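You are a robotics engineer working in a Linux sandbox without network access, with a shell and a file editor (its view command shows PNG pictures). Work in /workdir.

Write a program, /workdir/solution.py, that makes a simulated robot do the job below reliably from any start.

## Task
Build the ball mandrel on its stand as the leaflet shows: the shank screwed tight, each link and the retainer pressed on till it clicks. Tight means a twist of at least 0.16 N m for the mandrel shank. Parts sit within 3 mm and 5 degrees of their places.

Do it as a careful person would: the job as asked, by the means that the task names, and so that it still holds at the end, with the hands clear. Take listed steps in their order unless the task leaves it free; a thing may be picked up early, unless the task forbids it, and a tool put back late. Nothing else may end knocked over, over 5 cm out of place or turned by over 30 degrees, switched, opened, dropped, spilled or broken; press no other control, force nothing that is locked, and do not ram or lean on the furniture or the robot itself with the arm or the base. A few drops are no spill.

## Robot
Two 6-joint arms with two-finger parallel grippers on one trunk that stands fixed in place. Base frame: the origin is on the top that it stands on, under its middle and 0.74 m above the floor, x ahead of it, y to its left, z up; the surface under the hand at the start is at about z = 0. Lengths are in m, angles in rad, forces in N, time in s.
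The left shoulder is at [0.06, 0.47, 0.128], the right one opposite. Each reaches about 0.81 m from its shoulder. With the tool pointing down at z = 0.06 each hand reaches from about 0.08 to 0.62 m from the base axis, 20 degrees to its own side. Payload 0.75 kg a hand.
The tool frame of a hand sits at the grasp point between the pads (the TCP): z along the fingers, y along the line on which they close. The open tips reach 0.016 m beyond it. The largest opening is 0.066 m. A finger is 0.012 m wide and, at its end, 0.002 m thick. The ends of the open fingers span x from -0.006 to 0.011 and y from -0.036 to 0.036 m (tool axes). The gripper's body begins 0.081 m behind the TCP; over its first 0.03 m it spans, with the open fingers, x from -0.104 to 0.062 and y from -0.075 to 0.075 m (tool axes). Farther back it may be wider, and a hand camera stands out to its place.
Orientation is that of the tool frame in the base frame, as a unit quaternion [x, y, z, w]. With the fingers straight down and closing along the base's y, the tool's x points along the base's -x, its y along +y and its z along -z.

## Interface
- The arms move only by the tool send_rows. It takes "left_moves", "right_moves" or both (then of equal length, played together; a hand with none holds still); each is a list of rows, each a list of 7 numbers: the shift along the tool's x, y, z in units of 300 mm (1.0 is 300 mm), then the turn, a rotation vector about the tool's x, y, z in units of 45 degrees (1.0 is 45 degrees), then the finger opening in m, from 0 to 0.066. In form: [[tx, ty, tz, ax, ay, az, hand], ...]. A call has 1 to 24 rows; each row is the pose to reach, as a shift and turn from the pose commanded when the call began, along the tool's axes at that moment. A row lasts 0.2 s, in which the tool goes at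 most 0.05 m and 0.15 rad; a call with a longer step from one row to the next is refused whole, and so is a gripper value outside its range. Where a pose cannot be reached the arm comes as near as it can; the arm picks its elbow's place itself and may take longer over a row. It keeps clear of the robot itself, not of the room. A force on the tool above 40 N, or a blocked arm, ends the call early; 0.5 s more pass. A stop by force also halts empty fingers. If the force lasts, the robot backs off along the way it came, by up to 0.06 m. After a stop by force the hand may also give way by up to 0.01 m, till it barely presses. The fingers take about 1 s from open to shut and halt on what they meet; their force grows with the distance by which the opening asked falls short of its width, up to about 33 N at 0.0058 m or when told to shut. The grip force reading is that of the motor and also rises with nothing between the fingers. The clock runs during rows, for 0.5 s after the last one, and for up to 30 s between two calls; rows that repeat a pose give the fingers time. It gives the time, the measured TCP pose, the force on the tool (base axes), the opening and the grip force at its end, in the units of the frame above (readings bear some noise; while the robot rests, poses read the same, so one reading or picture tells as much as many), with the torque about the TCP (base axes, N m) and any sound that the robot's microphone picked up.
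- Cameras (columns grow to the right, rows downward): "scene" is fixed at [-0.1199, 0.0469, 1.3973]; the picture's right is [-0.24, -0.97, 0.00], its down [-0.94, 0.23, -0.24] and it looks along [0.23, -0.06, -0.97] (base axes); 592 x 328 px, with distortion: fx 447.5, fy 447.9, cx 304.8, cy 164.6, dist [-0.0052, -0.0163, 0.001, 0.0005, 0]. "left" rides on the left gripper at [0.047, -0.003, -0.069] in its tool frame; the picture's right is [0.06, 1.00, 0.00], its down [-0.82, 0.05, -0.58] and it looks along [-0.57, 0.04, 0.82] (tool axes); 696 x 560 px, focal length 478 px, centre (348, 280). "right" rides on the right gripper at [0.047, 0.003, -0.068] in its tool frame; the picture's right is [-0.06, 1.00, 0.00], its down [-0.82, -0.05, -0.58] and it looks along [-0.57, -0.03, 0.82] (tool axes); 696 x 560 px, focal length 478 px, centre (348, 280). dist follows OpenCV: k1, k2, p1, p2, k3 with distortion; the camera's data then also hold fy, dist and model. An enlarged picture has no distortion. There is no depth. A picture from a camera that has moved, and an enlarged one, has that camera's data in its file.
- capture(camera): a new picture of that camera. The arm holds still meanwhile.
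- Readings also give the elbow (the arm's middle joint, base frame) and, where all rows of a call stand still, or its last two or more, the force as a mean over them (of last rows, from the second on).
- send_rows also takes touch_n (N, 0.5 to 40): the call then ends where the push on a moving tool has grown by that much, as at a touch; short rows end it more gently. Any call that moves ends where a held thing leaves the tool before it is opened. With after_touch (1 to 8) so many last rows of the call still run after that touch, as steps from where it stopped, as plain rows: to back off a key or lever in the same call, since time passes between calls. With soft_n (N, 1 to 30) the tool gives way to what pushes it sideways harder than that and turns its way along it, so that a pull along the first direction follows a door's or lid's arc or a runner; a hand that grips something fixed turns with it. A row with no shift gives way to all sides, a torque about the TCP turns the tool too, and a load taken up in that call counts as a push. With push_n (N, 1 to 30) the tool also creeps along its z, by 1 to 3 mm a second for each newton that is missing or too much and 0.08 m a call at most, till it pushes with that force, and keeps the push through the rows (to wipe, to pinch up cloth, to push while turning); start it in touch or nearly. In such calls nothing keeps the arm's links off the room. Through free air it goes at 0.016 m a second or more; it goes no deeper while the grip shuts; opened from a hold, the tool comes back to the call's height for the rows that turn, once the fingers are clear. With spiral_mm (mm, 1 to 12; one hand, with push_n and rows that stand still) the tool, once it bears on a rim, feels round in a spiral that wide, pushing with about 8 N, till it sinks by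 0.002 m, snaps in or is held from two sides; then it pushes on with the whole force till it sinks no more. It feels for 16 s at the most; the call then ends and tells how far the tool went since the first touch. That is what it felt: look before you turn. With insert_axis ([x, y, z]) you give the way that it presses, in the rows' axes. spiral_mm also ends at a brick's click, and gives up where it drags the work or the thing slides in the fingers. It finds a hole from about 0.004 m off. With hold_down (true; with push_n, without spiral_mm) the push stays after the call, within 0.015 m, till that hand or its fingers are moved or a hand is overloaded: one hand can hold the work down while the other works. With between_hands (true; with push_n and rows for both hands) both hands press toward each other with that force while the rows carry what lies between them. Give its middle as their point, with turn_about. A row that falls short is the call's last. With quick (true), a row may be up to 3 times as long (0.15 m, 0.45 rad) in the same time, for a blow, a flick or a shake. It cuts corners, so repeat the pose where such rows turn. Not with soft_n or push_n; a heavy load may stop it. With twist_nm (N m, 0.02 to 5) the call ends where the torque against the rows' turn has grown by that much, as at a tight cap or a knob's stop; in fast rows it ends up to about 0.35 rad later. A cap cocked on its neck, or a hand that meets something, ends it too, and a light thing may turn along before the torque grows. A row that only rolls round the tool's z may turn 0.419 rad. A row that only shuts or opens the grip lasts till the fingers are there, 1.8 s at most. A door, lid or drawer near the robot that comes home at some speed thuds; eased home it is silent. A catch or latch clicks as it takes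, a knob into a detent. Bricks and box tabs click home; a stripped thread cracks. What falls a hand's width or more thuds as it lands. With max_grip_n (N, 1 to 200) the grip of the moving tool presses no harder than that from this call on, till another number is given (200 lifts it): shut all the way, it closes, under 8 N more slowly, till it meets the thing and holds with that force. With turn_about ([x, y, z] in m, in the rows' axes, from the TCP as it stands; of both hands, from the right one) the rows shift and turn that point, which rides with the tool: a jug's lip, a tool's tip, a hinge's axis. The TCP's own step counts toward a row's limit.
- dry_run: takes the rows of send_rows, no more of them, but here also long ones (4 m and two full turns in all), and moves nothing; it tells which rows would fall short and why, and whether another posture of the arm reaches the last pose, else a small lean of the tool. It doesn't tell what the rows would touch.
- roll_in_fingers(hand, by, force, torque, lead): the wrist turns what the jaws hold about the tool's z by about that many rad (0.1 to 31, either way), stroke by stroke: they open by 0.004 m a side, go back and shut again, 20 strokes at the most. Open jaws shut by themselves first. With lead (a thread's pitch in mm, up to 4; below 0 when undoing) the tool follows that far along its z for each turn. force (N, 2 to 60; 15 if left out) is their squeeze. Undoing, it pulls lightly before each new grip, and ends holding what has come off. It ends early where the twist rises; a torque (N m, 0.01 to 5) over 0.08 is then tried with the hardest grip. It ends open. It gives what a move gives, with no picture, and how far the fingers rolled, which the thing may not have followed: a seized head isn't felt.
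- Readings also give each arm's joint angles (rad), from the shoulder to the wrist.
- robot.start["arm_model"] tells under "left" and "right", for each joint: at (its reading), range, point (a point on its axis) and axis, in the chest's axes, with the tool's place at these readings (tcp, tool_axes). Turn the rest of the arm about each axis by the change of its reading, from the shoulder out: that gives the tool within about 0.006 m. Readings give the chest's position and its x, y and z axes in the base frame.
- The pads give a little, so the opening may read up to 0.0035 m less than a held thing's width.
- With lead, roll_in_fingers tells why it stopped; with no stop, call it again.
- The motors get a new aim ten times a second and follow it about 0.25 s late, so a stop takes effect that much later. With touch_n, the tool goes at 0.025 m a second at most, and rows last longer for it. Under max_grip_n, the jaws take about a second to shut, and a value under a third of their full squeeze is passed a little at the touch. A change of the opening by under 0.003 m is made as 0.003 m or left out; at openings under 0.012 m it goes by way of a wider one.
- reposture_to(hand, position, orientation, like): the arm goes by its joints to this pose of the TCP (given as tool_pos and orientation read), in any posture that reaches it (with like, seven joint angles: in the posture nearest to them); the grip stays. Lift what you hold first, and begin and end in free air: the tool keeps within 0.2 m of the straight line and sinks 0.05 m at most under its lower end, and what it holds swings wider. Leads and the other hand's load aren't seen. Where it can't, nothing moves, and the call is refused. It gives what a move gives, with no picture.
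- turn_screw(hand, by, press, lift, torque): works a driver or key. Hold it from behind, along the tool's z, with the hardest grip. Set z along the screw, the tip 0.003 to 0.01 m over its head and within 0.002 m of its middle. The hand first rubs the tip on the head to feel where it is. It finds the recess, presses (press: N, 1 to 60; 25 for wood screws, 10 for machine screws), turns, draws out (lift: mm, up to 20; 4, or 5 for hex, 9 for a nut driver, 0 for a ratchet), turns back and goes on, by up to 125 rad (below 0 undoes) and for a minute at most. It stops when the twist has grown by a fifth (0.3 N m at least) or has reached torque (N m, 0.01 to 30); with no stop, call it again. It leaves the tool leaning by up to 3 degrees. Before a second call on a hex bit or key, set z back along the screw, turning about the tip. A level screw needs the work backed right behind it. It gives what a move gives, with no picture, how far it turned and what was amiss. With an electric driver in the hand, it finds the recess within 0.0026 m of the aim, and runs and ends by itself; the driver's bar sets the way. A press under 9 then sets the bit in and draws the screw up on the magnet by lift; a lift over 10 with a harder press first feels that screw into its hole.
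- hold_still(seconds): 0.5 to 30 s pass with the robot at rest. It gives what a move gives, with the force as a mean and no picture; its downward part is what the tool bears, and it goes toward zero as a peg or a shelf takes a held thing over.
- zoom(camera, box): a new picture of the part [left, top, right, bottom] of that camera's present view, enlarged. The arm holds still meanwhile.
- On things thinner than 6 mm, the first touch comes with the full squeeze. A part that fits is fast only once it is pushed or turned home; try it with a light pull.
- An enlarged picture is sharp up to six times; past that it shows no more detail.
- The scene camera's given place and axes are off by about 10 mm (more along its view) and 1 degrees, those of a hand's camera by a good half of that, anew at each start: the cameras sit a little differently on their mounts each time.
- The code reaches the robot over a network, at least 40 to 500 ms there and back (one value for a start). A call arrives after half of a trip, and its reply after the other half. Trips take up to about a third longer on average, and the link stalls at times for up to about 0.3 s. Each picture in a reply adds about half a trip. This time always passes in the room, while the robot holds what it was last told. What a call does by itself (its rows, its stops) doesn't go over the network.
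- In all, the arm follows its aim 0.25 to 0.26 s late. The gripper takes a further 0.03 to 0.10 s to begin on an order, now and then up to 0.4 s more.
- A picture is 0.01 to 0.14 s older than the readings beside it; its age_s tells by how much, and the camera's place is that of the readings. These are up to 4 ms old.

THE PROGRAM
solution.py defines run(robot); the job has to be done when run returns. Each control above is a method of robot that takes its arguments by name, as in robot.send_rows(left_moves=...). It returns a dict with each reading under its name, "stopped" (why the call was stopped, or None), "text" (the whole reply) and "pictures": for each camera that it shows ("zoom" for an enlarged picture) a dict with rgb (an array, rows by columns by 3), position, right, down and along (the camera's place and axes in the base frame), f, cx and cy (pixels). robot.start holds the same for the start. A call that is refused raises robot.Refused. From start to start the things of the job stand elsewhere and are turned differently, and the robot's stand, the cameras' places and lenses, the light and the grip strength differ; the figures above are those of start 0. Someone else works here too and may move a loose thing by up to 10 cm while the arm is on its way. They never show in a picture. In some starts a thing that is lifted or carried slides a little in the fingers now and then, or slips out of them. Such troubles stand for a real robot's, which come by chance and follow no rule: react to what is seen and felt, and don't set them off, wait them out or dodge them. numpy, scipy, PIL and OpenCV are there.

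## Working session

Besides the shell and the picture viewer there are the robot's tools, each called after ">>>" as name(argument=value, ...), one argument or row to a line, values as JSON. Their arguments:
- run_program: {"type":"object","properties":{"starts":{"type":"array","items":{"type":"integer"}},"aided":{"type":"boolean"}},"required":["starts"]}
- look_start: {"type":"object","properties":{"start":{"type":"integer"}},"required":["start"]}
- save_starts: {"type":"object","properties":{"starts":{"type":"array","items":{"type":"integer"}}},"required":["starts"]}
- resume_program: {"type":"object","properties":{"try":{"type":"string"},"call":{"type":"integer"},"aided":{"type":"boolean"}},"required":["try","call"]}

Start 0 reads:
clock: 0.0
left_tool_pos: [0.3114, 0.1654, 0.2323]
left_orientation: [0.003, 1.0, 0.005, -0.005]
left_ft_force: [-0.2, 0.6, 0.4]
left_ft_torque: [0.02, 0.0, 0.02]
left_gripper_width: 0.066
left_grasp_force: 0.1
left_joint angles: [0.88, 0.131, 0.0, 1.391, 0.002, 1.634, 0.874]
left_elbow: [0.1229, 0.3941, 0.4182]
right_tool_pos: [0.3445, -0.0736, 0.2304]
right_orientation: [-0.003, 1.0, -0.007, -0.005]
right_ft_force: [-0.4, 1.2, 0.1]
right_ft_torque: [-0.01, 0.01, 0.01]
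right_gripper_width: 0.066
right_grasp_force: 0.1
right_joint angles: [0.948, 0.517, 0.0, 0.817, 0.0, 1.826, 0.942]
right_elbow: [0.177, -0.3079, 0.359]
chest position: [0.0001, -0.0001, 0.1279]
chest axes: [[1.0, -0.0002, 0.0], [0.0002, 1.0, 0.0], [0.0, 0.0, 1.0]]
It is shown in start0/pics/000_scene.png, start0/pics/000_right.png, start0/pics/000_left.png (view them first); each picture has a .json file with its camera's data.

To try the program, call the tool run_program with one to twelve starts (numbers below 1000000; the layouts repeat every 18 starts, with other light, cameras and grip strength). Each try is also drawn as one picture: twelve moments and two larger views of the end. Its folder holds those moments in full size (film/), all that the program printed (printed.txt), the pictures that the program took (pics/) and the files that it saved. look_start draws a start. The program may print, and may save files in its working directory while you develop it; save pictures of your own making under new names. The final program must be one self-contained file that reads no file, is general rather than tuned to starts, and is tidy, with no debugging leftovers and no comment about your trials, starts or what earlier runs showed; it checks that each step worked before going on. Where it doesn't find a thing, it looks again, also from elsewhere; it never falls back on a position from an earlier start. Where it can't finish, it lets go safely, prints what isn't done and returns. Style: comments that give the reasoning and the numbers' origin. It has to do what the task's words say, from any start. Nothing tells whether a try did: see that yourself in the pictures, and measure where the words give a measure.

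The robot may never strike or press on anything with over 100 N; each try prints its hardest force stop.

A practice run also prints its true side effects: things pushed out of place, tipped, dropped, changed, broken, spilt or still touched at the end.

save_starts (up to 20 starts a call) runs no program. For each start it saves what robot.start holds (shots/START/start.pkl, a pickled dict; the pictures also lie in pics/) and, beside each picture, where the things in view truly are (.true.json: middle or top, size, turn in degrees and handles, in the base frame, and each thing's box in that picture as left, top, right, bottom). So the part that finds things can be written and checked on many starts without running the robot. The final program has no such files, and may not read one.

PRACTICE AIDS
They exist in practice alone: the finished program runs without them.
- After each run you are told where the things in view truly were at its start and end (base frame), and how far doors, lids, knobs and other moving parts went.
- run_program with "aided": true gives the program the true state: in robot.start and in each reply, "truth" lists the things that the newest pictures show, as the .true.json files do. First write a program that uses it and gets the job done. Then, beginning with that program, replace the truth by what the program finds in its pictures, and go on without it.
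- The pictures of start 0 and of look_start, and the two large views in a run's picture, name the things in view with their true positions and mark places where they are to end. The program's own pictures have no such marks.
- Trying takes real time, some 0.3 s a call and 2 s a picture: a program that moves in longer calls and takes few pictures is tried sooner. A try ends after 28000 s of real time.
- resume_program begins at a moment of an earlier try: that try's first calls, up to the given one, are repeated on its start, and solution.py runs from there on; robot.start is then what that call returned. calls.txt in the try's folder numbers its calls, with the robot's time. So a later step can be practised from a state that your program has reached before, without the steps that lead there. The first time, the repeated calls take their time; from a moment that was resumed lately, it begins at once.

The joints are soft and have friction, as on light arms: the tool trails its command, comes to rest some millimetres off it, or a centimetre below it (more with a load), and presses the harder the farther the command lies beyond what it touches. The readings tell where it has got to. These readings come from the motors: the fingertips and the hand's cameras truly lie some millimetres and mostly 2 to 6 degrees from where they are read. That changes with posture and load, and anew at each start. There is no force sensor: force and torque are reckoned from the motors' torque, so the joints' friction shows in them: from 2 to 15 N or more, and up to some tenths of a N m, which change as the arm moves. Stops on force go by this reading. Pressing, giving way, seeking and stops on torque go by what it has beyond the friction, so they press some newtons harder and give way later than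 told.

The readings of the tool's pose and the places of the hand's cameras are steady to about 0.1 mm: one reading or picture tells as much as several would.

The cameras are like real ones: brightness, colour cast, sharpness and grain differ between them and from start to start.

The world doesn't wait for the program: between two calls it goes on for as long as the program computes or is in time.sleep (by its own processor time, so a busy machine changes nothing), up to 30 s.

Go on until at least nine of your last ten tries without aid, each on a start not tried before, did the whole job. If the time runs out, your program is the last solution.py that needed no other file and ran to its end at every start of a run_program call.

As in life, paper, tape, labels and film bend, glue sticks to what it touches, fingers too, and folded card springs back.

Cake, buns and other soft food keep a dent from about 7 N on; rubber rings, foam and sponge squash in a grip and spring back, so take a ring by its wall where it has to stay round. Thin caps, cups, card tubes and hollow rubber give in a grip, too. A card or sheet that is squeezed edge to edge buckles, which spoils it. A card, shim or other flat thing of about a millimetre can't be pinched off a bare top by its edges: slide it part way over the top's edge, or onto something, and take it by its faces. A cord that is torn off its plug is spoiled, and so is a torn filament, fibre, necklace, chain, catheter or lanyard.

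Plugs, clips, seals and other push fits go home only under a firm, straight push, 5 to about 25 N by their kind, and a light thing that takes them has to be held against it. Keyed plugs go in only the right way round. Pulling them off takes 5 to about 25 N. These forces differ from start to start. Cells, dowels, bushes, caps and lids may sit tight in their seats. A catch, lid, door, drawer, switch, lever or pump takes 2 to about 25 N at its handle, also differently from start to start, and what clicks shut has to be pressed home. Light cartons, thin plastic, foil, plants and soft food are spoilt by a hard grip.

```bash
cd /workdir; ls -laR . | head -50; cat start0/pics/*.json; nproc; free -g; python3 --version
```

```text
.:
total 16
drwxr-xr-x  4 agent agent 4096 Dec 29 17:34 .
drwxr-xr-x 22 root  root  4096 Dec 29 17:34 ..
drwxr-xr-x  2 agent agent 4096 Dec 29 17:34 pics
drwxr-xr-x  3 agent agent 4096 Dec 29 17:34 start0

./pics:
total 8
drwxr-xr-x 2 agent agent 4096 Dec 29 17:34 .
drwxr-xr-x 4 agent agent 4096 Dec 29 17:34 ..

./start0:
total 12
drwxr-xr-x 3 agent agent 4096 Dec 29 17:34 .
drwxr-xr-x 4 agent agent 4096 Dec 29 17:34 ..
drwxr-xr-x 2 agent agent 4096 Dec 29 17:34 pics

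./start0/pics:
total 1260
drwxr-xr-x 2 agent agent   4096 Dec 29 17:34 .
drwxr-xr-x 3 agent agent   4096 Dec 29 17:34 ..
-rw-r--r-- 1 agent agent    198 Jan  1  1970 000_left.json
-rw-r--r-- 1 agent agent 462911 Jan  1  1970 000_left.png
-rw-r--r-- 1 agent agent    200 Jan  1  1970 000_right.json
-rw-r--r-- 1 agent agent 538038 Jan  1  1970 000_right.png
-rw-r--r-- 1 agent agent    278 Jan  1  1970 000_scene.json
-rw-r--r-- 1 agent agent 259583 Jan  1  1970 000_scene.png
{"position": [0.2652, 0.1626, 0.3012], "right": [-0.0531, 0.9985, 0.0133], "down": [0.8228, 0.0361, 0.5672], "along": [0.5659, 0.0411, -0.8235], "f": 478.2, "cx": 348.0, "cy": 280.0, "age_s": 0.046}{"position": [0.2995, -0.0698, 0.2992], "right": [0.0561, 0.9984, -0.0132], "down": [0.823, -0.0388, 0.5667], "along": [0.5652, -0.0427, -0.8238], "f": 478.2, "cx": 348.0, "cy": 280.0, "age_s": 0.042}{"position": [-0.1199, 0.0469, 1.3973], "right": [-0.2366, -0.9716, 0.0], "down": [-0.9441, 0.2299, -0.2362], "along": [0.2295, -0.0559, -0.9717], "f": 447.5, "cx": 304.8, "cy": 164.6, "fy": 447.9, "dist": [-0.0052, -0.0163, 0.001, 0.0005, 0], "model": "radial", "age_s": 0.025}2
               total        used        free      shared  buff/cache   available
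Mem:               3           0           3           0           0           3
Swap:              0           0           0
Python 3.13.15
```

View /workdir/start0/pics/000_scene.png

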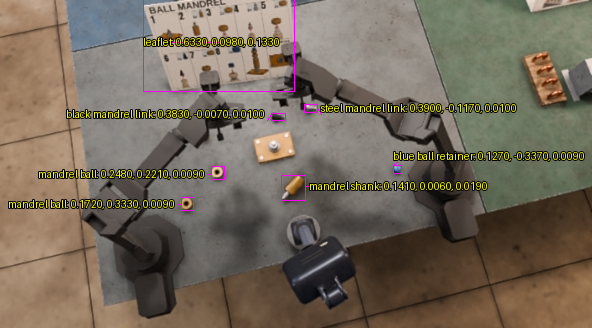

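View /workdir/start0/pics/000_right.png

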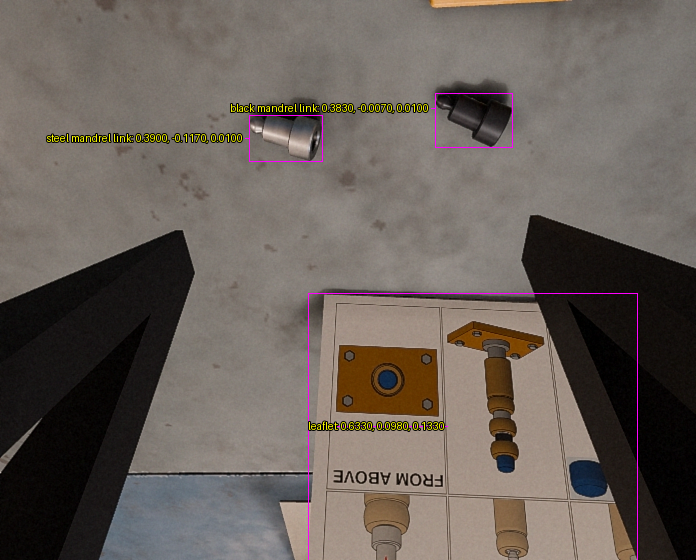

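View /workdir/start0/pics/000_left.png

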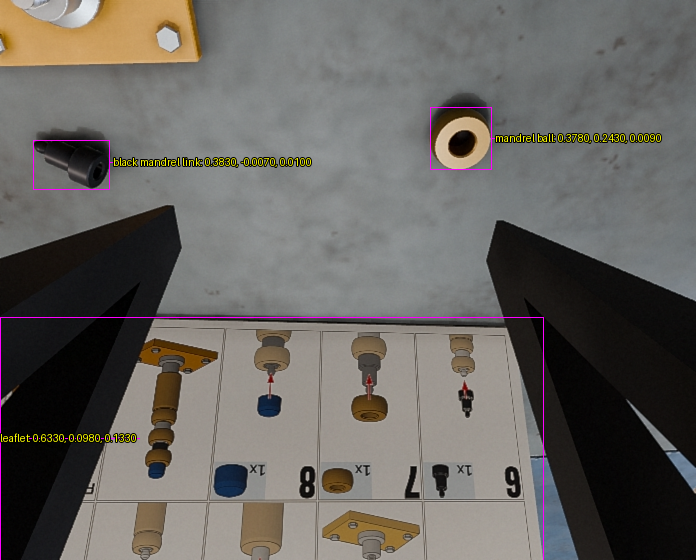

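>>> save_starts(
  starts=[0,1,2,3,4,5,6,7,8,9,10,11,12,13,14,15,16,17],
)

```text
shots/0: start.pkl, pics/000_scene.true.json, pics/000_right.true.json, pics/000_left.true.json
shots/1: start.pkl, pics/000_scene.true.json, pics/000_right.true.json, pics/000_left.true.json
shots/2: start.pkl, pics/000_scene.true.json, pics/000_right.true.json, pics/000_left.true.json
shots/3: start.pkl, pics/000_scene.true.json, pics/000_right.true.json, pics/000_left.true.json
shots/4: start.pkl, pics/000_scene.true.json, pics/000_right.true.json, pics/000_left.true.json
shots/5: start.pkl, pics/000_scene.true.json, pics/000_right.true.json, pics/000_left.true.json
shots/6: start.pkl, pics/000_scene.true.json, pics/000_right.true.json, pics/000_left.true.json
shots/7: start.pkl, pics/000_scene.true.json, pics/000_right.true.json, pics/000_left.true.json
shots/8: start.pkl, pics/000_scene.true.json, pics/000_right.true.json, pics/000_left.true.json
shots/9: start.pkl, pics/000_scene.true.json, pics/000_right.true.json, pics/000_left.true.json
shots/10: start.pkl, pics/000_scene.true.json, pics/000_right.true.json, pics/000_left.true.json
shots/11: start.pkl, pics/000_scene.true.json, pics/000_right.true.json, pics/000_left.true.json
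shots/12: start.pkl, pics/000_scene.true.json, pics/000_right.true.json, pics/000_left.true.json
shots/13: start.pkl, pics/000_scene.true.json, pics/000_right.true.json, pics/000_left.true.json
shots/14: start.pkl, pics/000_scene.true.json, pics/000_right.true.json, pics/000_left.true.json
shots/15: start.pkl, pics/000_scene.true.json, pics/000_right.true.json, pics/000_left.true.json
shots/16: start.pkl, pics/000_scene.true.json, pics/000_right.true.json, pics/000_left.true.json
shots/17: start.pkl, pics/000_scene.true.json, pics/000_right.true.json, pics/000_left.true.json
```

>>> look_start(
  start=1,
)

```text
clock: 0.0
left_tool_pos: [0.3481, 0.0567, 0.2307]
left_orientation: [0.003, 1.0, 0.007, -0.005]
left_ft_force: [-0.2, 0.1, -0.5]
left_ft_torque: [0.03, 0.01, -0.01]
left_gripper_width: 0.0659
left_grasp_force: 0.1
left_joint angles: [0.962, 0.614, 0.0, 0.648, 0.0, 1.897, 0.956]
left_elbow: [0.1869, 0.288, 0.339]
right_tool_pos: [0.3449, -0.2348, 0.2328]
right_orientation: [-0.002, 1.0, -0.004, -0.005]
right_ft_force: [-0.4, -0.1, -0.3]
right_ft_torque: [0.0, -0.04, 0.05]
right_gripper_width: 0.0659
right_grasp_force: 0.0
right_joint angles: [0.689, 0.044, 0.0, 1.503, 0.0, 1.609, 0.686]
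right_elbow: [0.1161, -0.4239, 0.4251]
chest position: [0.0, -0.0002, 0.1279]
chest axes: [[1.0, 0.0, 0.0], [0.0, 1.0, 0.0], [0.0, 0.0, 1.0]]
pictures: runs/002_start1/pics/000_scene.png, runs/002_start1/pics/000_right.png, runs/002_start1/pics/000_left.png
```

```bash
cd /workdir; ls -R shots/0 runs; for f in shots/0/pics/*.true.json; do echo $f; cat $f; echo; done; python3 -c "
import pickle
d=pickle.load(open('shots/0/start.pkl','rb'))
for k,v in d.items():
    if k=='pictures':
        for c,p in v.items(): print(c,{a:(b if a!='rgb' else b.shape) for a,b in p.items()})
    else: print(k,repr(v))
"; pip list 2>/dev/null
```

```text
runs:
002_start1

runs/002_start1:
pics

runs/002_start1/pics:
000_left.json
000_left.png
000_right.json
000_right.png
000_scene.json
000_scene.png

shots/0:
pics
start.pkl

shots/0/pics:
000_left.json
000_left.png
000_left.true.json
000_right.json
000_right.png
000_right.true.json
000_scene.json
000_scene.png
000_scene.true.json
shots/0/pics/000_left.true.json
{"time_s": 0.0, "things": [{"name": "mandrel ball", "centre": [0.378, 0.243, 0.009], "size": [0.037, 0.037, 0.017], "yaw": 76.0, "tilt": 0, "foot_top_z": [0.0, 0.017], "box": [430, 107, 491, 169]}, {"name": "mandrel ball", "centre": [0.248, 0.221, 0.009], "size": [0.037, 0.037, 0.017], "yaw": -169.0, "tilt": 0, "foot_top_z": [0.0, 0.017]}, {"name": "mandrel ball", "centre": [0.172, 0.333, 0.009], "size": [0.037, 0.037, 0.017], "yaw": -177.0, "tilt": 0, "foot_top_z": [0.0, 0.017]}, {"name": "mandrel shank", "centre": [0.141, 0.006, 0.019], "size": [0.038, 0.038, 0.088], "yaw": 127.0, "tilt": 90, "foot_top_z": [0.0, 0.038]}, {"name": "steel mandrel link", "centre": [0.39, -0.117, 0.01], "size": [0.024, 0.024, 0.042], "yaw": -103.0, "tilt": 103, "foot_top_z": [-0.006, 0.026]}, {"name":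 "black mandrel link", "centre": [0.383, -0.007, 0.01], "size": [0.024, 0.024, 0.042], "yaw": -112.0, "tilt": 103, "foot_top_z": [-0.006, 0.026], "box": [33, 140, 109, 189]}, {"name": "blue ball retainer", "centre": [0.127, -0.337, 0.009], "size": [0.024, 0.024, 0.018], "yaw": -135.0, "tilt": 0, "foot_top_z": [0.0, 0.018]}, {"name": "leaflet", "centre": [0.633, 0.098, 0.133], "size": [0.42, 0.193, 0.265], "yaw": -95.0, "tilt": 0, "foot_top_z": [0.0, 0.265], "box": [0, 317, 543, 560]}]}
shots/0/pics/000_right.true.json
{"time_s": 0.0, "things": [{"name": "mandrel ball", "centre": [0.378, 0.243, 0.009], "size": [0.037, 0.037, 0.017], "yaw": 76.0, "tilt": 0, "foot_top_z": [0.0, 0.017]}, {"name": "mandrel ball", "centre": [0.248, 0.221, 0.009], "size": [0.037, 0.037, 0.017], "yaw": -169.0, "tilt": 0, "foot_top_z": [0.0, 0.017]}, {"name": "mandrel ball", "centre": [0.172, 0.333, 0.009], "size": [0.037, 0.037, 0.017], "yaw": -177.0, "tilt": 0, "foot_top_z": [0.0, 0.017]}, {"name": "mandrel shank", "centre": [0.141, 0.006, 0.019], "size": [0.038, 0.038, 0.088], "yaw": 127.0, "tilt": 90, "foot_top_z": [0.0, 0.038]}, {"name": "steel mandrel link", "centre": [0.39, -0.117, 0.01], "size": [0.024, 0.024, 0.042], "yaw": -103.0, "tilt": 103, "foot_top_z": [-0.006, 0.026], "box": [249, 115, 322, 161]}, {"name": "black mandrel link", "centre": [0.383, -0.007, 0.01], "size": [0.024, 0.024, 0.042], "yaw": -112.0, "tilt": 103, "foot_top_z": [-0.006, 0.026], "box": [435, 93, 512, 147]}, {"name": "blue ball retainer", "centre": [0.127, -0.337, 0.009], "size": [0.024, 0.024, 0.018], "yaw": -135.0, "tilt": 0, "foot_top_z": [0.0, 0.018]}, {"name": "leaflet", "centre": [0.633, 0.098, 0.133], "size": [0.42, 0.193, 0.265], "yaw": -95.0, "tilt": 0, "foot_top_z": [0.0, 0.265], "box": [308, 293, 637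, 560]}]}
shots/0/pics/000_scene.true.json
{"time_s": 0.0, "things": [{"name": "mandrel ball", "centre": [0.378, 0.243, 0.009], "size": [0.037, 0.037, 0.017], "yaw": 76.0, "tilt": 0, "foot_top_z": [0.0, 0.017]}, {"name": "mandrel ball", "centre": [0.248, 0.221, 0.009], "size": [0.037, 0.037, 0.017], "yaw": -169.0, "tilt": 0, "foot_top_z": [0.0, 0.017], "box": [211, 166, 224, 179]}, {"name": "mandrel ball", "centre": [0.172, 0.333, 0.009], "size": [0.037, 0.037, 0.017], "yaw": -177.0, "tilt": 0, "foot_top_z": [0.0, 0.017], "box": [181, 197, 193, 210]}, {"name": "mandrel shank", "centre": [0.141, 0.006, 0.019], "size": [0.038, 0.038, 0.088], "yaw": 127.0, "tilt": 90, "foot_top_z": [0.0, 0.038], "box": [281, 175, 305, 200]}, {"name": "steel mandrel link", "centre": [0.39, -0.117, 0.01], "size": [0.024, 0.024, 0.042], "yaw": -103.0, "tilt": 103, "foot_top_z": [-0.006, 0.026], "box": [304, 104, 317, 112]}, {"name": "black mandrel link", "centre": [0.383, -0.007, 0.01], "size": [0.024, 0.024, 0.042], "yaw": -112.0, "tilt": 103, "foot_top_z": [-0.006, 0.026], "box": [271, 113, 285, 120]}, {"name": "blue ball retainer", "centre": [0.127, -0.337, 0.009], "size": [0.024, 0.024, 0.018], "yaw": -135.0, "tilt": 0, "foot_top_z": [0.0, 0.018], "box": [393, 165, 401, 173]}, {"name": "leaflet", "centre": [0.633, 0.098, 0.133], "size": [0.42, 0.193, 0.265], "yaw": -95.0, "tilt": 0, "foot_top_z": [0.0, 0.265], "box": [143, -6, 294, 91]}]}
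stopped None
text 'clock: 0.0\nleft_tool_pos: [0.3114, 0.1654, 0.2323]\nleft_orientation: [0.003, 1.0, 0.005, -0.005]\nleft_ft_force: [-0.2, 0.6, 0.4]\nleft_ft_torque: [0.02, 0.0, 0.02]\nleft_gripper_width: 0.066\nleft_grasp_force: 0.1\nleft_joint angles: [0.88, 0.131, 0.0, 1.391, 0.002, 1.634, 0.874]\nleft_elbow: [0.1229, 0.3941, 0.4182]\nright_tool_pos: [0.3445, -0.0736, 0.2304]\nright_orientation: [-0.003, 1.0, -0.007, -0.005]\nright_ft_force: [-0.4, 1.2, 0.1]\nright_ft_torque: [-0.01, 0.01, 0.01]\nright_gripper_width: 0.066\nright_grasp_force: 0.1\nright_joint angles: [0.948, 0.517, 0.0, 0.817, 0.0, 1.826, 0.942]\nright_elbow: [0.177, -0.3079, 0.359]\nchest position: [0.0001, -0.0001, 0.1279]\nchest axes: [[1.0, -0.0002, 0.0], [0.0002, 1.0, 0.0], [0.0, 0.0, 1.0]]'
clock 0.0
left_tool_pos [0.3114, 0.1654, 0.2323]
left_orientation [0.003, 1.0, 0.005, -0.005]
left_ft_force [-0.2, 0.6, 0.4]
left_ft_torque [0.02, 0.0, 0.02]
left_gripper_width 0.066
left_grasp_force 0.1
left_joint angles [0.88, 0.131, 0.0, 1.391, 0.002, 1.634, 0.874]
left_elbow [0.1229, 0.3941, 0.4182]
right_tool_pos [0.3445, -0.0736, 0.2304]
right_orientation [-0.003, 1.0, -0.007, -0.005]
right_ft_force [-0.4, 1.2, 0.1]
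right_ft_torque [-0.01, 0.01, 0.01]
right_gripper_width 0.066
right_grasp_force 0.1
right_joint angles [0.948, 0.517, 0.0, 0.817, 0.0, 1.826, 0.942]
right_elbow [0.177, -0.3079, 0.359]
chest position [0.0001, -0.0001, 0.1279]
chest axes [[1.0, -0.0002, 0.0], [0.0002, 1.0, 0.0], [0.0, 0.0, 1.0]]
scene {'position': array([-0.1199,  0.0469,  1.3973]), 'right': array([-0.2366, -0.9716,  0.    ]), 'down': array([-0.9441,  0.2299, -0.2362]), 'along': array([ 0.2295, -0.0559, -0.9717]), 'f': 447.5, 'cx': 304.8, 'cy': 164.6, 'fy': 447.9, 'dist': array([-0.0052, -0.0163,  0.001 ,  0.0005,  0.    ]), 'model': 'radial', 'age_s': 0.025, 'rgb': (328, 592, 3)}
right {'position': array([ 0.2995, -0.0698,  0.2992]), 'right': array([ 0.0561,  0.9984, -0.0132]), 'down': array([ 0.823 , -0.0388,  0.5667]), 'along': array([ 0.5652, -0.0427, -0.8238]), 'f': 478.2, 'cx': 348.0, 'cy': 280.0, 'age_s': 0.042, 'rgb': (560, 696, 3)}
left {'position': array([0.2652, 0.1626, 0.3012]), 'right': array([-0.0531,  0.9985,  0.0133]), 'down': array([0.8228, 0.0361, 0.5672]), 'along': array([ 0.5659,  0.0411, -0.8235]), 'f': 478.2, 'cx': 348.0, 'cy': 280.0, 'age_s': 0.046, 'rgb': (560, 696, 3)}
arm_model {'left': {'at': [0.88034, 0.13142, 0.00017, 1.39138, 0.00105, 1.63415, 0.87458], 'range': [[-3.05433, 3.05433], [-1.81514, 1.22173], [0.0, 0.0], [0.03491, 3.10669], [-3.05433, 3.05433], [-1.8326, 2.19911], [-3.05433, 3.05433]], 'point': [[0.06, 0.47, -0.048], [0.06, 0.47, 0.0], [0.06, 0.47, 0.0], [0.1226, 0.3942, 0.2896], [0.2499, 0.2402, 0.2993], [0.3135, 0.1631, 0.3041], [0.3124, 0.1643, 0.1993]], 'axis': [[0.0, 0.0, -1.0], [0.771, 0.6369, 0.0], [0.0, 0.0, 0.0], [0.771, 0.6369, 0.0], [-0.6361, 0.7701, -0.0481], [0.771, 0.6368, -0.001], [0.0105, -0.0112, 0.9999]], 'slides': [False, False, False, False, False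, False, False], 'tcp': [0.3114, 0.1654, 0.1043], 'tool_axes': [[-0.9999, 0.005, 0.0098], [0.0051, 0.9999, 0.0111], [-0.0097, 0.0112, -0.9999]]}, 'right': {'at': [0.94806, 0.51644, 0.0, 0.81647, 0.0007, 1.82649, 0.94248], 'range': [[-3.05433, 3.05433], [-1.81514, 1.22173], [0.0, 0.0], [0.03491, 3.10669], [-3.05433, 3.05433], [-1.8326, 2.19911], [-3.05433, 3.05433]], 'point': [[0.06, -0.47, -0.048], [0.06, -0.47, 0.0], [0.06, -0.47, 0.0], [0.1766, -0.3076, 0.2315], [0.29, -0.1497, 0.2786], [0.3467, -0.0708, 0.3022], [0.3455, -0.0722, 0.1974]], 'axis': [[0.0, 0.0, 1.0], [-0.8123, 0.5832, 0.0], [0.0, 0.0, 0.0], [-0.8123, 0.5832, 0.0], [0.5668, 0.7894, 0.2356], [-0.8124, 0.5831, 0.0006], [-0.0109, -0.0141, -0.9998]], 'slides': [False, False, False, False, False, False, False], 'tcp': [0.3446, -0.0736, 0.1025], 'tool_axes': [[-0.9999, -0.0049, 0.0102], [-0.0051, 0.9999, -0.0141], [-0.0101, -0.0141, -0.9999]]}}
```

View /workdir/runs/002_start1/pics/000_scene.png

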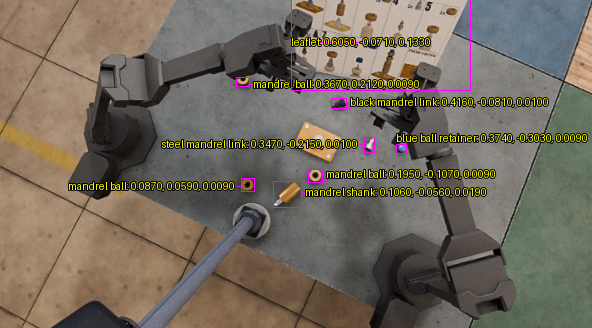

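```bash
cd /workdir; mkdir -p tmp; python3 -c "
import cv2,numpy as np,json,pickle
for k in range(2):
    ims=[cv2.imread(f'shots/{i}/pics/000_scene.png') for i in range(k*9,k*9+9)]
    print([i.shape for i in ims])
    ims=[cv2.resize(i,(592,328)) for i in ims]
    cv2.imwrite(f'tmp/m{k}.png',np.vstack([np.hstack(ims[r*3:r*3+3]) for r in range(3)]))
for i in range(18):
    t=json.load(open(f'shots/{i}/pics/000_scene.true.json'))['things']
    d=pickle.load(open(f'shots/{i}/start.pkl','rb'))
    print('---',i,d['left_tool_pos'],d['right_tool_pos'],d['pictures']['scene']['position'],d['pictures']['scene']['f'],d['chest position'])
    for x in t: print('  ',x['name'],x['centre'],x['size'],x['yaw'],x['tilt'],'box' in x)
"; python3 -c "import scipy,cv2,numpy,PIL;print(scipy.__version__,cv2.__version__,numpy.__version__)"; python3 -c "import matplotlib" ; python3 -c "import mujoco"; which gcc
```

```text
[(328, 592, 3), (328, 592, 3), (328, 592, 3), (328, 592, 3), (328, 592, 3), (328, 592, 3), (328, 592, 3), (328, 592, 3), (328, 592, 3)]
[(328, 592, 3), (328, 592, 3), (328, 592, 3), (328, 592, 3), (328, 592, 3), (328, 592, 3), (328, 592, 3), (328, 592, 3), (328, 592, 3)]
--- 0 [0.3114, 0.1654, 0.2323] [0.3445, -0.0736, 0.2304] [-0.1199  0.0469  1.3973] 447.5 [0.0001, -0.0001, 0.1279]
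   mandrel ball [0.378, 0.243, 0.009] [0.037, 0.037, 0.017] 76.0 0 False
   mandrel ball [0.248, 0.221, 0.009] [0.037, 0.037, 0.017] -169.0 0 True
   mandrel ball [0.172, 0.333, 0.009] [0.037, 0.037, 0.017] -177.0 0 True
   mandrel shank [0.141, 0.006, 0.019] [0.038, 0.038, 0.088] 127.0 90 True
   steel mandrel link [0.39, -0.117, 0.01] [0.024, 0.024, 0.042] -103.0 103 True
   black mandrel link [0.383, -0.007, 0.01] [0.024, 0.024, 0.042] -112.0 103 True
   blue ball retainer [0.127, -0.337, 0.009] [0.024, 0.024, 0.018] -135.0 0 True
   leaflet [0.633, 0.098, 0.133] [0.42, 0.193, 0.265] -95.0 0 True
--- 1 [0.3481, 0.0567, 0.2307] [0.3449, -0.2348, 0.2328] [ 0.0934 -0.1313  1.0386] 352.7 [0.0, -0.0002, 0.1279]
   mandrel ball [0.087, 0.059, 0.009] [0.037, 0.037, 0.017] -87.0 0 True
   mandrel ball [0.195, -0.107, 0.009] [0.037, 0.037, 0.017] 147.0 0 True
   mandrel ball [0.367, 0.212, 0.009] [0.037, 0.037, 0.017] -75.0 0 True
   mandrel shank [0.106, -0.056, 0.019] [0.038, 0.038, 0.088] 157.0 90 True
   steel mandrel link [0.347, -0.215, 0.01] [0.024, 0.024, 0.042] -3.0 103 True
   black mandrel link [0.416, -0.081, 0.01] [0.024, 0.024, 0.042] 135.0 103 True
   blue ball retainer [0.374, -0.303, 0.009] [0.024, 0.024, 0.018] 31.0 0 True
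   leaflet [0.605, -0.071, 0.133] [0.42, 0.193, 0.265] -77.0 0 True
--- 2 [0.3085, 0.1725, 0.2661] [0.2852, -0.0426, 0.273] [-0.1203  0.0701  1.3226] 447.5 [0.0, -0.0001, 0.128]
   mandrel ball [0.355, 0.076, 0.009] [0.037, 0.037, 0.017] 34.0 0 True
   mandrel ball [0.207, 0.096, 0.009] [0.037, 0.037, 0.017] -163.0 0 True
   mandrel ball [0.378, 0.22, 0.009] [0.037, 0.037, 0.017] 141.0 0 True
   mandrel shank [0.304, -0.203, 0.019] [0.038, 0.038, 0.088] 27.0 90 True
   steel mandrel link [0.266, 0.073, 0.01] [0.024, 0.024, 0.042] -63.0 103 True
   black mandrel link [0.386, -0.116, 0.01] [0.024, 0.024, 0.042] 126.0 103 True
   blue ball retainer [0.177, -0.019, 0.009] [0.024, 0.024, 0.018] 170.0 0 True
   leaflet [0.54, -0.09, 0.133] [0.42, 0.193, 0.265] -88.0 0 True
--- 3 [0.3372, 0.1026, 0.2312] [0.3549, -0.2194, 0.2324] [-0.0528 -0.1794  0.9779] 447.5 [0.0, -0.0002, 0.1279]
   mandrel ball [0.315, 0.231, 0.009] [0.037, 0.037, 0.017] -5.0 0 True
   mandrel ball [0.112, 0.038, 0.009] [0.037, 0.037, 0.017] 124.0 0 True
   mandrel ball [0.166, 0.155, 0.009] [0.037, 0.037, 0.017] 84.0 0 True
   mandrel shank [0.33, 0.094, 0.019] [0.038, 0.038, 0.088] 121.0 90 True
   steel mandrel link [0.335, -0.226, 0.01] [0.024, 0.024, 0.042] -110.0 103 True
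   black mandrel link [0.214, -0.178, 0.01] [0.024, 0.024, 0.042] -150.0 103 True
   blue ball retainer [0.394, -0.205, 0.009] [0.024, 0.024, 0.018] -97.0 0 True
   leaflet [0.562, -0.109, 0.133] [0.42, 0.193, 0.265] -88.0 0 True
--- 4 [0.3795, 0.415, 0.2535] [0.3957, -0.4699, 0.2038] [ 0.3826 -0.164   1.0923] 447.5 [-0.0, -0.0001, 0.1281]
   mandrel ball [0.081, -0.164, 0.009] [0.037, 0.037, 0.017] 18.0 0 True
   mandrel ball [0.075, -0.248, 0.009] [0.037, 0.037, 0.017] -23.0 0 True
   mandrel ball [0.22, 0.05, 0.009] [0.037, 0.037, 0.017] 26.0 0 True
   mandrel shank [0.222, 0.25, 0.019] [0.038, 0.038, 0.088] 1.0 90 True
   steel mandrel link [0.011, 0.286, 0.01] [0.024, 0.024, 0.042] -60.0 103 True
   black mandrel link [0.12, 0.197, 0.01] [0.024, 0.024, 0.042] -159.0 103 True
   blue ball retainer [0.137, 0.353, 0.009] [0.024, 0.024, 0.018] 171.0 0 True
--- 5 [0.3619, 0.2077, 0.2321] [0.3278, -0.1305, 0.2321] [-0.0831  0.1761  0.9613] 391.8 [0.0001, -0.0, 0.128]
   mandrel ball [0.186, -0.073, 0.009] [0.037, 0.037, 0.017] 159.0 0 True
   mandrel ball [0.138, 0.005, 0.009] [0.037, 0.037, 0.017] 123.0 0 True
   mandrel ball [0.26, 0.279, 0.009] [0.037, 0.037, 0.017] 12.0 0 True
   mandrel shank [0.204, 0.375, 0.019] [0.038, 0.038, 0.088] -100.0 90 True
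   steel mandrel link [0.233, -0.176, 0.01] [0.024, 0.024, 0.042] 59.0 103 True
   black mandrel link [0.327, -0.25, 0.01] [0.024, 0.024, 0.042] -135.0 103 True
   blue ball retainer [0.382, -0.026, 0.009] [0.024, 0.024, 0.018] 159.0 0 True
   leaflet [0.614, 0.104, 0.133] [0.42, 0.193, 0.265] -83.0 0 True
--- 6 [0.3331, 0.1151, 0.2312] [0.3425, -0.2386, 0.2326] [-0.0765 -0.0194  1.3783] 427.4 [-0.0001, -0.0001, 0.1281]
   mandrel ball [0.243, 0.119, 0.009] [0.037, 0.037, 0.017] -24.0 0 True
   mandrel ball [0.312, 0.072, 0.009] [0.037, 0.037, 0.017] -55.0 0 True
   mandrel ball [0.427, 0.029, 0.009] [0.037, 0.037, 0.017] -152.0 0 True
   mandrel shank [0.124, 0.058, 0.019] [0.038, 0.038, 0.088] 143.0 90 True
   steel mandrel link [0.389, -0.18, 0.01] [0.024, 0.024, 0.042] -56.0 103 True
   black mandrel link [0.189, -0.109, 0.01] [0.024, 0.024, 0.042] 101.0 103 True
   blue ball retainer [0.054, -0.129, 0.009] [0.024, 0.024, 0.018] -117.0 0 True
   leaflet [0.594, -0.189, 0.133] [0.42, 0.193, 0.265] -97.0 0 True
--- 7 [0.3215, 0.1452, 0.2676] [0.3576, -0.2145, 0.2327] [-0.0239 -0.1182  0.9696] 421.9 [-0.0001, -0.0, 0.1279]
   mandrel ball [0.403, 0.304, 0.009] [0.037, 0.037, 0.017] -71.0 0 True
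   mandrel ball [0.323, 0.053, 0.009] [0.037, 0.037, 0.017] -154.0 0 True
   mandrel ball [0.411, 0.196, 0.009] [0.037, 0.037, 0.017] -144.0 0 True
   mandrel shank [0.172, -0.177, 0.019] [0.038, 0.038, 0.088] -90.0 90 True
   steel mandrel link [0.285, -0.186, 0.01] [0.024, 0.024, 0.042] 17.0 103 True
   black mandrel link [0.237, -0.266, 0.01] [0.024, 0.024, 0.042] -172.0 103 True
   blue ball retainer [0.415, -0.33, 0.009] [0.024, 0.024, 0.018] 114.0 0 True
   leaflet [0.612, 0.048, 0.133] [0.42, 0.193, 0.265] -77.0 0 True
--- 8 [0.3408, 0.0893, 0.2601] [0.3166, -0.1561, 0.232] [-0.0591  0.0463  1.3482] 447.5 [0.0001, 0.0, 0.1281]
   mandrel ball [0.383, 0.201, 0.009] [0.037, 0.037, 0.017] -112.0 0 True
   mandrel ball [0.32, 0.112, 0.009] [0.037, 0.037, 0.017] 90.0 0 True
   mandrel ball [0.133, 0.167, 0.009] [0.037, 0.037, 0.017] 134.0 0 True
   mandrel shank [0.112, -0.09, 0.019] [0.038, 0.038, 0.088] 170.0 90 True
   steel mandrel link [0.158, -0.179, 0.01] [0.024, 0.024, 0.042] -73.0 103 True
   black mandrel link [0.355, -0.2, 0.01] [0.024, 0.024, 0.042] -30.0 103 True
   blue ball retainer [0.443, -0.202, 0.009] [0.024, 0.024, 0.018] 120.0 0 False
   leaflet [0.576, 0.056, 0.133] [0.42, 0.193, 0.265] -89.0 0 True
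--- 9 [0.2885, 0.2052, 0.3098] [0.3413, -0.09, 0.2316] [-0.1584  0.1884  0.9497] 323.4 [0.0, -0.0002, 0.1281]
   mandrel ball [0.05, 0.172, 0.009] [0.037, 0.037, 0.017] 120.0 0 True
   mandrel ball [0.09, 0.286, 0.009] [0.037, 0.037, 0.017] -95.0 0 True
   mandrel ball [0.119, 0.168, 0.009] [0.037, 0.037, 0.017] -83.0 0 True
   mandrel shank [0.139, -0.021, 0.019] [0.038, 0.038, 0.088] 120.0 90 True
   steel mandrel link [0.26, -0.082, 0.01] [0.024, 0.024, 0.042] 134.0 103 True
   black mandrel link [0.26, -0.002, 0.01] [0.024, 0.024, 0.042] 46.0 103 True
   blue ball retainer [0.127, -0.161, 0.009] [0.024, 0.024, 0.018] -96.0 0 True
   leaflet [0.556, -0.057, 0.133] [0.42, 0.193, 0.265] -106.0 0 True
--- 10 [0.3326, 0.1184, 0.2608] [0.2942, -0.1956, 0.2717] [-0.1729  0.3798  0.853 ] 336.0 [0.0001, 0.0, 0.128]
   mandrel ball [0.085, 0.224, 0.009] [0.037, 0.037, 0.017] 128.0 0 True
   mandrel ball [0.005, 0.091, 0.009] [0.037, 0.037, 0.017] 146.0 0 True
   mandrel ball [0.224, 0.112, 0.009] [0.037, 0.037, 0.017] -123.0 0 True
   mandrel shank [0.331, 0.256, 0.019] [0.038, 0.038, 0.088] 132.0 90 True
   steel mandrel link [0.183, -0.208, 0.01] [0.024, 0.024, 0.042] -54.0 103 True
   black mandrel link [0.148, -0.266, 0.01] [0.024, 0.024, 0.042] 175.0 103 True
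   blue ball retainer [0.295, -0.202, 0.009] [0.024, 0.024, 0.018] -25.0 0 True
   leaflet [0.476, -0.078, 0.133] [0.42, 0.193, 0.265] -95.0 0 True
--- 11 [0.3446, 0.0739, 0.2307] [0.3069, -0.1735, 0.2544] [ 0.0244 -0.5335  0.8411] 427.8 [0.0001, 0.0, 0.1281]
   mandrel ball [0.484, 0.211, 0.009] [0.037, 0.037, 0.017] -32.0 0 False
   mandrel ball [0.347, -0.174, 0.009] [0.037, 0.037, 0.017] -18.0 0 True
   mandrel ball [0.151, 0.006, 0.009] [0.037, 0.037, 0.017] -74.0 0 True
   mandrel shank [0.238, 0.232, 0.019] [0.038, 0.038, 0.088] 21.0 90 True
   black mandrel link [0.299, 0.039, 0.01] [0.024, 0.024, 0.042] 162.0 103 True
   blue ball retainer [0.408, -0.154, 0.009] [0.024, 0.024, 0.018] -8.0 0 True
   leaflet [0.555, -0.178, 0.133] [0.42, 0.193, 0.265] -96.0 0 True
--- 12 [0.3317, 0.2548, 0.2593] [0.3513, -0.0372, 0.2296] [-0.0693 -0.0845  1.0468] 290.1 [-0.0001, 0.0001, 0.128]
   mandrel ball [0.255, 0.24, 0.009] [0.037, 0.037, 0.017] 49.0 0 True
   mandrel ball [0.376, -0.154, 0.009] [0.037, 0.037, 0.017] -152.0 0 True
   mandrel ball [0.407, 0.252, 0.009] [0.037, 0.037, 0.017] -46.0 0 True
   mandrel shank [0.18, 0.095, 0.019] [0.038, 0.038, 0.088] -139.0 90 True
   steel mandrel link [0.384, 0.104, 0.01] [0.024, 0.024, 0.042] -4.0 103 True
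   black mandrel link [0.252, -0.152, 0.01] [0.024, 0.024, 0.042] 15.0 103 True
   blue ball retainer [0.072, -0.266, 0.009] [0.024, 0.024, 0.018] 17.0 0 True
   leaflet [0.625, 0.05, 0.133] [0.42, 0.193, 0.265] -87.0 0 True
--- 13 [0.3459, 0.2336, 0.2325] [0.3262, -0.1356, 0.2319] [-0.2407  0.5284  0.7465] 447.5 [-0.0, 0.0002, 0.1278]
   mandrel ball [0.159, 0.168, 0.009] [0.037, 0.037, 0.017] -146.0 0 True
   mandrel ball [0.353, 0.283, 0.009] [0.037, 0.037, 0.017] -102.0 0 True
   mandrel ball [0.329, 0.194, 0.009] [0.037, 0.037, 0.017] 38.0 0 True
   mandrel shank [0.147, -0.13, 0.019] [0.038, 0.038, 0.088] 46.0 90 True
   steel mandrel link [0.31, -0.2, 0.01] [0.024, 0.024, 0.042] -132.0 103 True
   black mandrel link [0.208, 0.054, 0.01] [0.024, 0.024, 0.042] 3.0 102 True
   blue ball retainer [0.375, -0.009, 0.009] [0.024, 0.024, 0.018] 108.0 0 True
   leaflet [0.59, -0.13, 0.133] [0.42, 0.193, 0.265] -86.0 0 True
--- 14 [0.3394, 0.0906, 0.231] [0.3173, -0.155, 0.2725] [0.7284 0.101  0.9837] 368.1 [0.0, -0.0, 0.1279]
   mandrel ball [0.452, -0.143, 0.009] [0.037, 0.037, 0.017] 170.0 0 True
   mandrel ball [0.409, 0.124, 0.009] [0.037, 0.037, 0.017] 146.0 0 True
   mandrel ball [0.505, -0.309, 0.009] [0.037, 0.037, 0.017] 165.0 0 True
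   mandrel shank [0.553, -0.069, 0.019] [0.038, 0.038, 0.088] 38.0 90 True
   steel mandrel link [0.45, 0.251, 0.01] [0.024, 0.024, 0.042] 0.0 103 True
   black mandrel link [0.434, 0.302, 0.01] [0.024, 0.024, 0.042] 13.0 103 True
   blue ball retainer [0.316, 0.124, 0.009] [0.024, 0.024, 0.018] 141.0 0 True
   leaflet [0.18, 0.048, 0.133] [0.42, 0.193, 0.265] 90.0 0 True
--- 15 [0.3216, 0.1451, 0.2313] [0.2783, -0.0756, 0.2703] [-0.186   0.0972  1.0276] 334.9 [0.0001, 0.0001, 0.128]
   mandrel ball [0.318, 0.269, 0.009] [0.037, 0.037, 0.017] -123.0 0 True
   mandrel ball [0.186, 0.148, 0.009] [0.037, 0.037, 0.017] -176.0 0 True
   mandrel ball [0.069, 0.294, 0.009] [0.037, 0.037, 0.017] 11.0 0 True
   mandrel shank [0.171, -0.069, 0.02] [0.038, 0.038, 0.088] -173.0 89 True
   steel mandrel link [0.188, -0.168, 0.01] [0.024, 0.024, 0.042] 65.0 103 True
   black mandrel link [0.243, -0.254, 0.01] [0.024, 0.024, 0.042] -26.0 103 True
   blue ball retainer [0.342, -0.237, 0.009] [0.024, 0.024, 0.018] 42.0 0 True
   leaflet [0.515, -0.133, 0.133] [0.42, 0.193, 0.265] -78.0 0 True
--- 16 [0.2954, 0.1942, 0.2836] [0.2691, -0.1039, 0.2886] [-0.2153  0.0313  1.3263] 447.5 [-0.0, -0.0001, 0.1279]
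   mandrel ball [0.341, 0.337, 0.009] [0.037, 0.037, 0.017] -123.0 0 True
   mandrel ball [0.179, 0.076, 0.009] [0.037, 0.037, 0.017] -99.0 0 True
   mandrel ball [0.231, 0.201, 0.009] [0.037, 0.037, 0.017] -92.0 0 True
   mandrel shank [0.398, 0.085, 0.019] [0.038, 0.038, 0.088] 83.0 90 True
   steel mandrel link [0.136, -0.272, 0.01] [0.024, 0.024, 0.042] -88.0 103 True
   black mandrel link [0.154, -0.203, 0.01] [0.024, 0.024, 0.042] -17.0 103 True
   blue ball retainer [0.33, -0.149, 0.009] [0.024, 0.024, 0.018] -55.0 0 True
   leaflet [0.579, -0.064, 0.133] [0.42, 0.193, 0.265] -93.0 0 True
--- 17 [0.3456, 0.2338, 0.2328] [0.3361, -0.1069, 0.2623] [-0.2458  0.3833  0.9472] 426.0 [0.0001, 0.0002, 0.128]
   mandrel ball [0.031, 0.179, 0.009] [0.037, 0.037, 0.017] 101.0 0 True
   mandrel ball [0.235, 0.301, 0.009] [0.037, 0.037, 0.017] 93.0 0 True
   mandrel ball [0.343, 0.303, 0.009] [0.037, 0.037, 0.017] 80.0 0 True
   mandrel shank [0.291, 0.143, 0.019] [0.038, 0.038, 0.088] -147.0 90 True
   steel mandrel link [0.296, -0.128, 0.01] [0.024, 0.024, 0.042] -51.0 103 True
   black mandrel link [0.204, -0.145, 0.01] [0.024, 0.024, 0.042] 65.0 103 True
   blue ball retainer [0.302, -0.205, 0.009] [0.024, 0.024, 0.018] -138.0 0 True
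   leaflet [0.54, -0.11, 0.133] [0.42, 0.193, 0.265] -73.0 0 True
1.16.1 4.12.0 2.3.5Traceback (most recent call last):
  File "<string>", line 1, in <module>
    import matplotlib
ModuleNotFoundError: No module named 'matplotlib'
which: no gcc in (/usr/local/sbin:/usr/local/bin:/usr/sbin:/usr/bin:/sbin:/bin)
```

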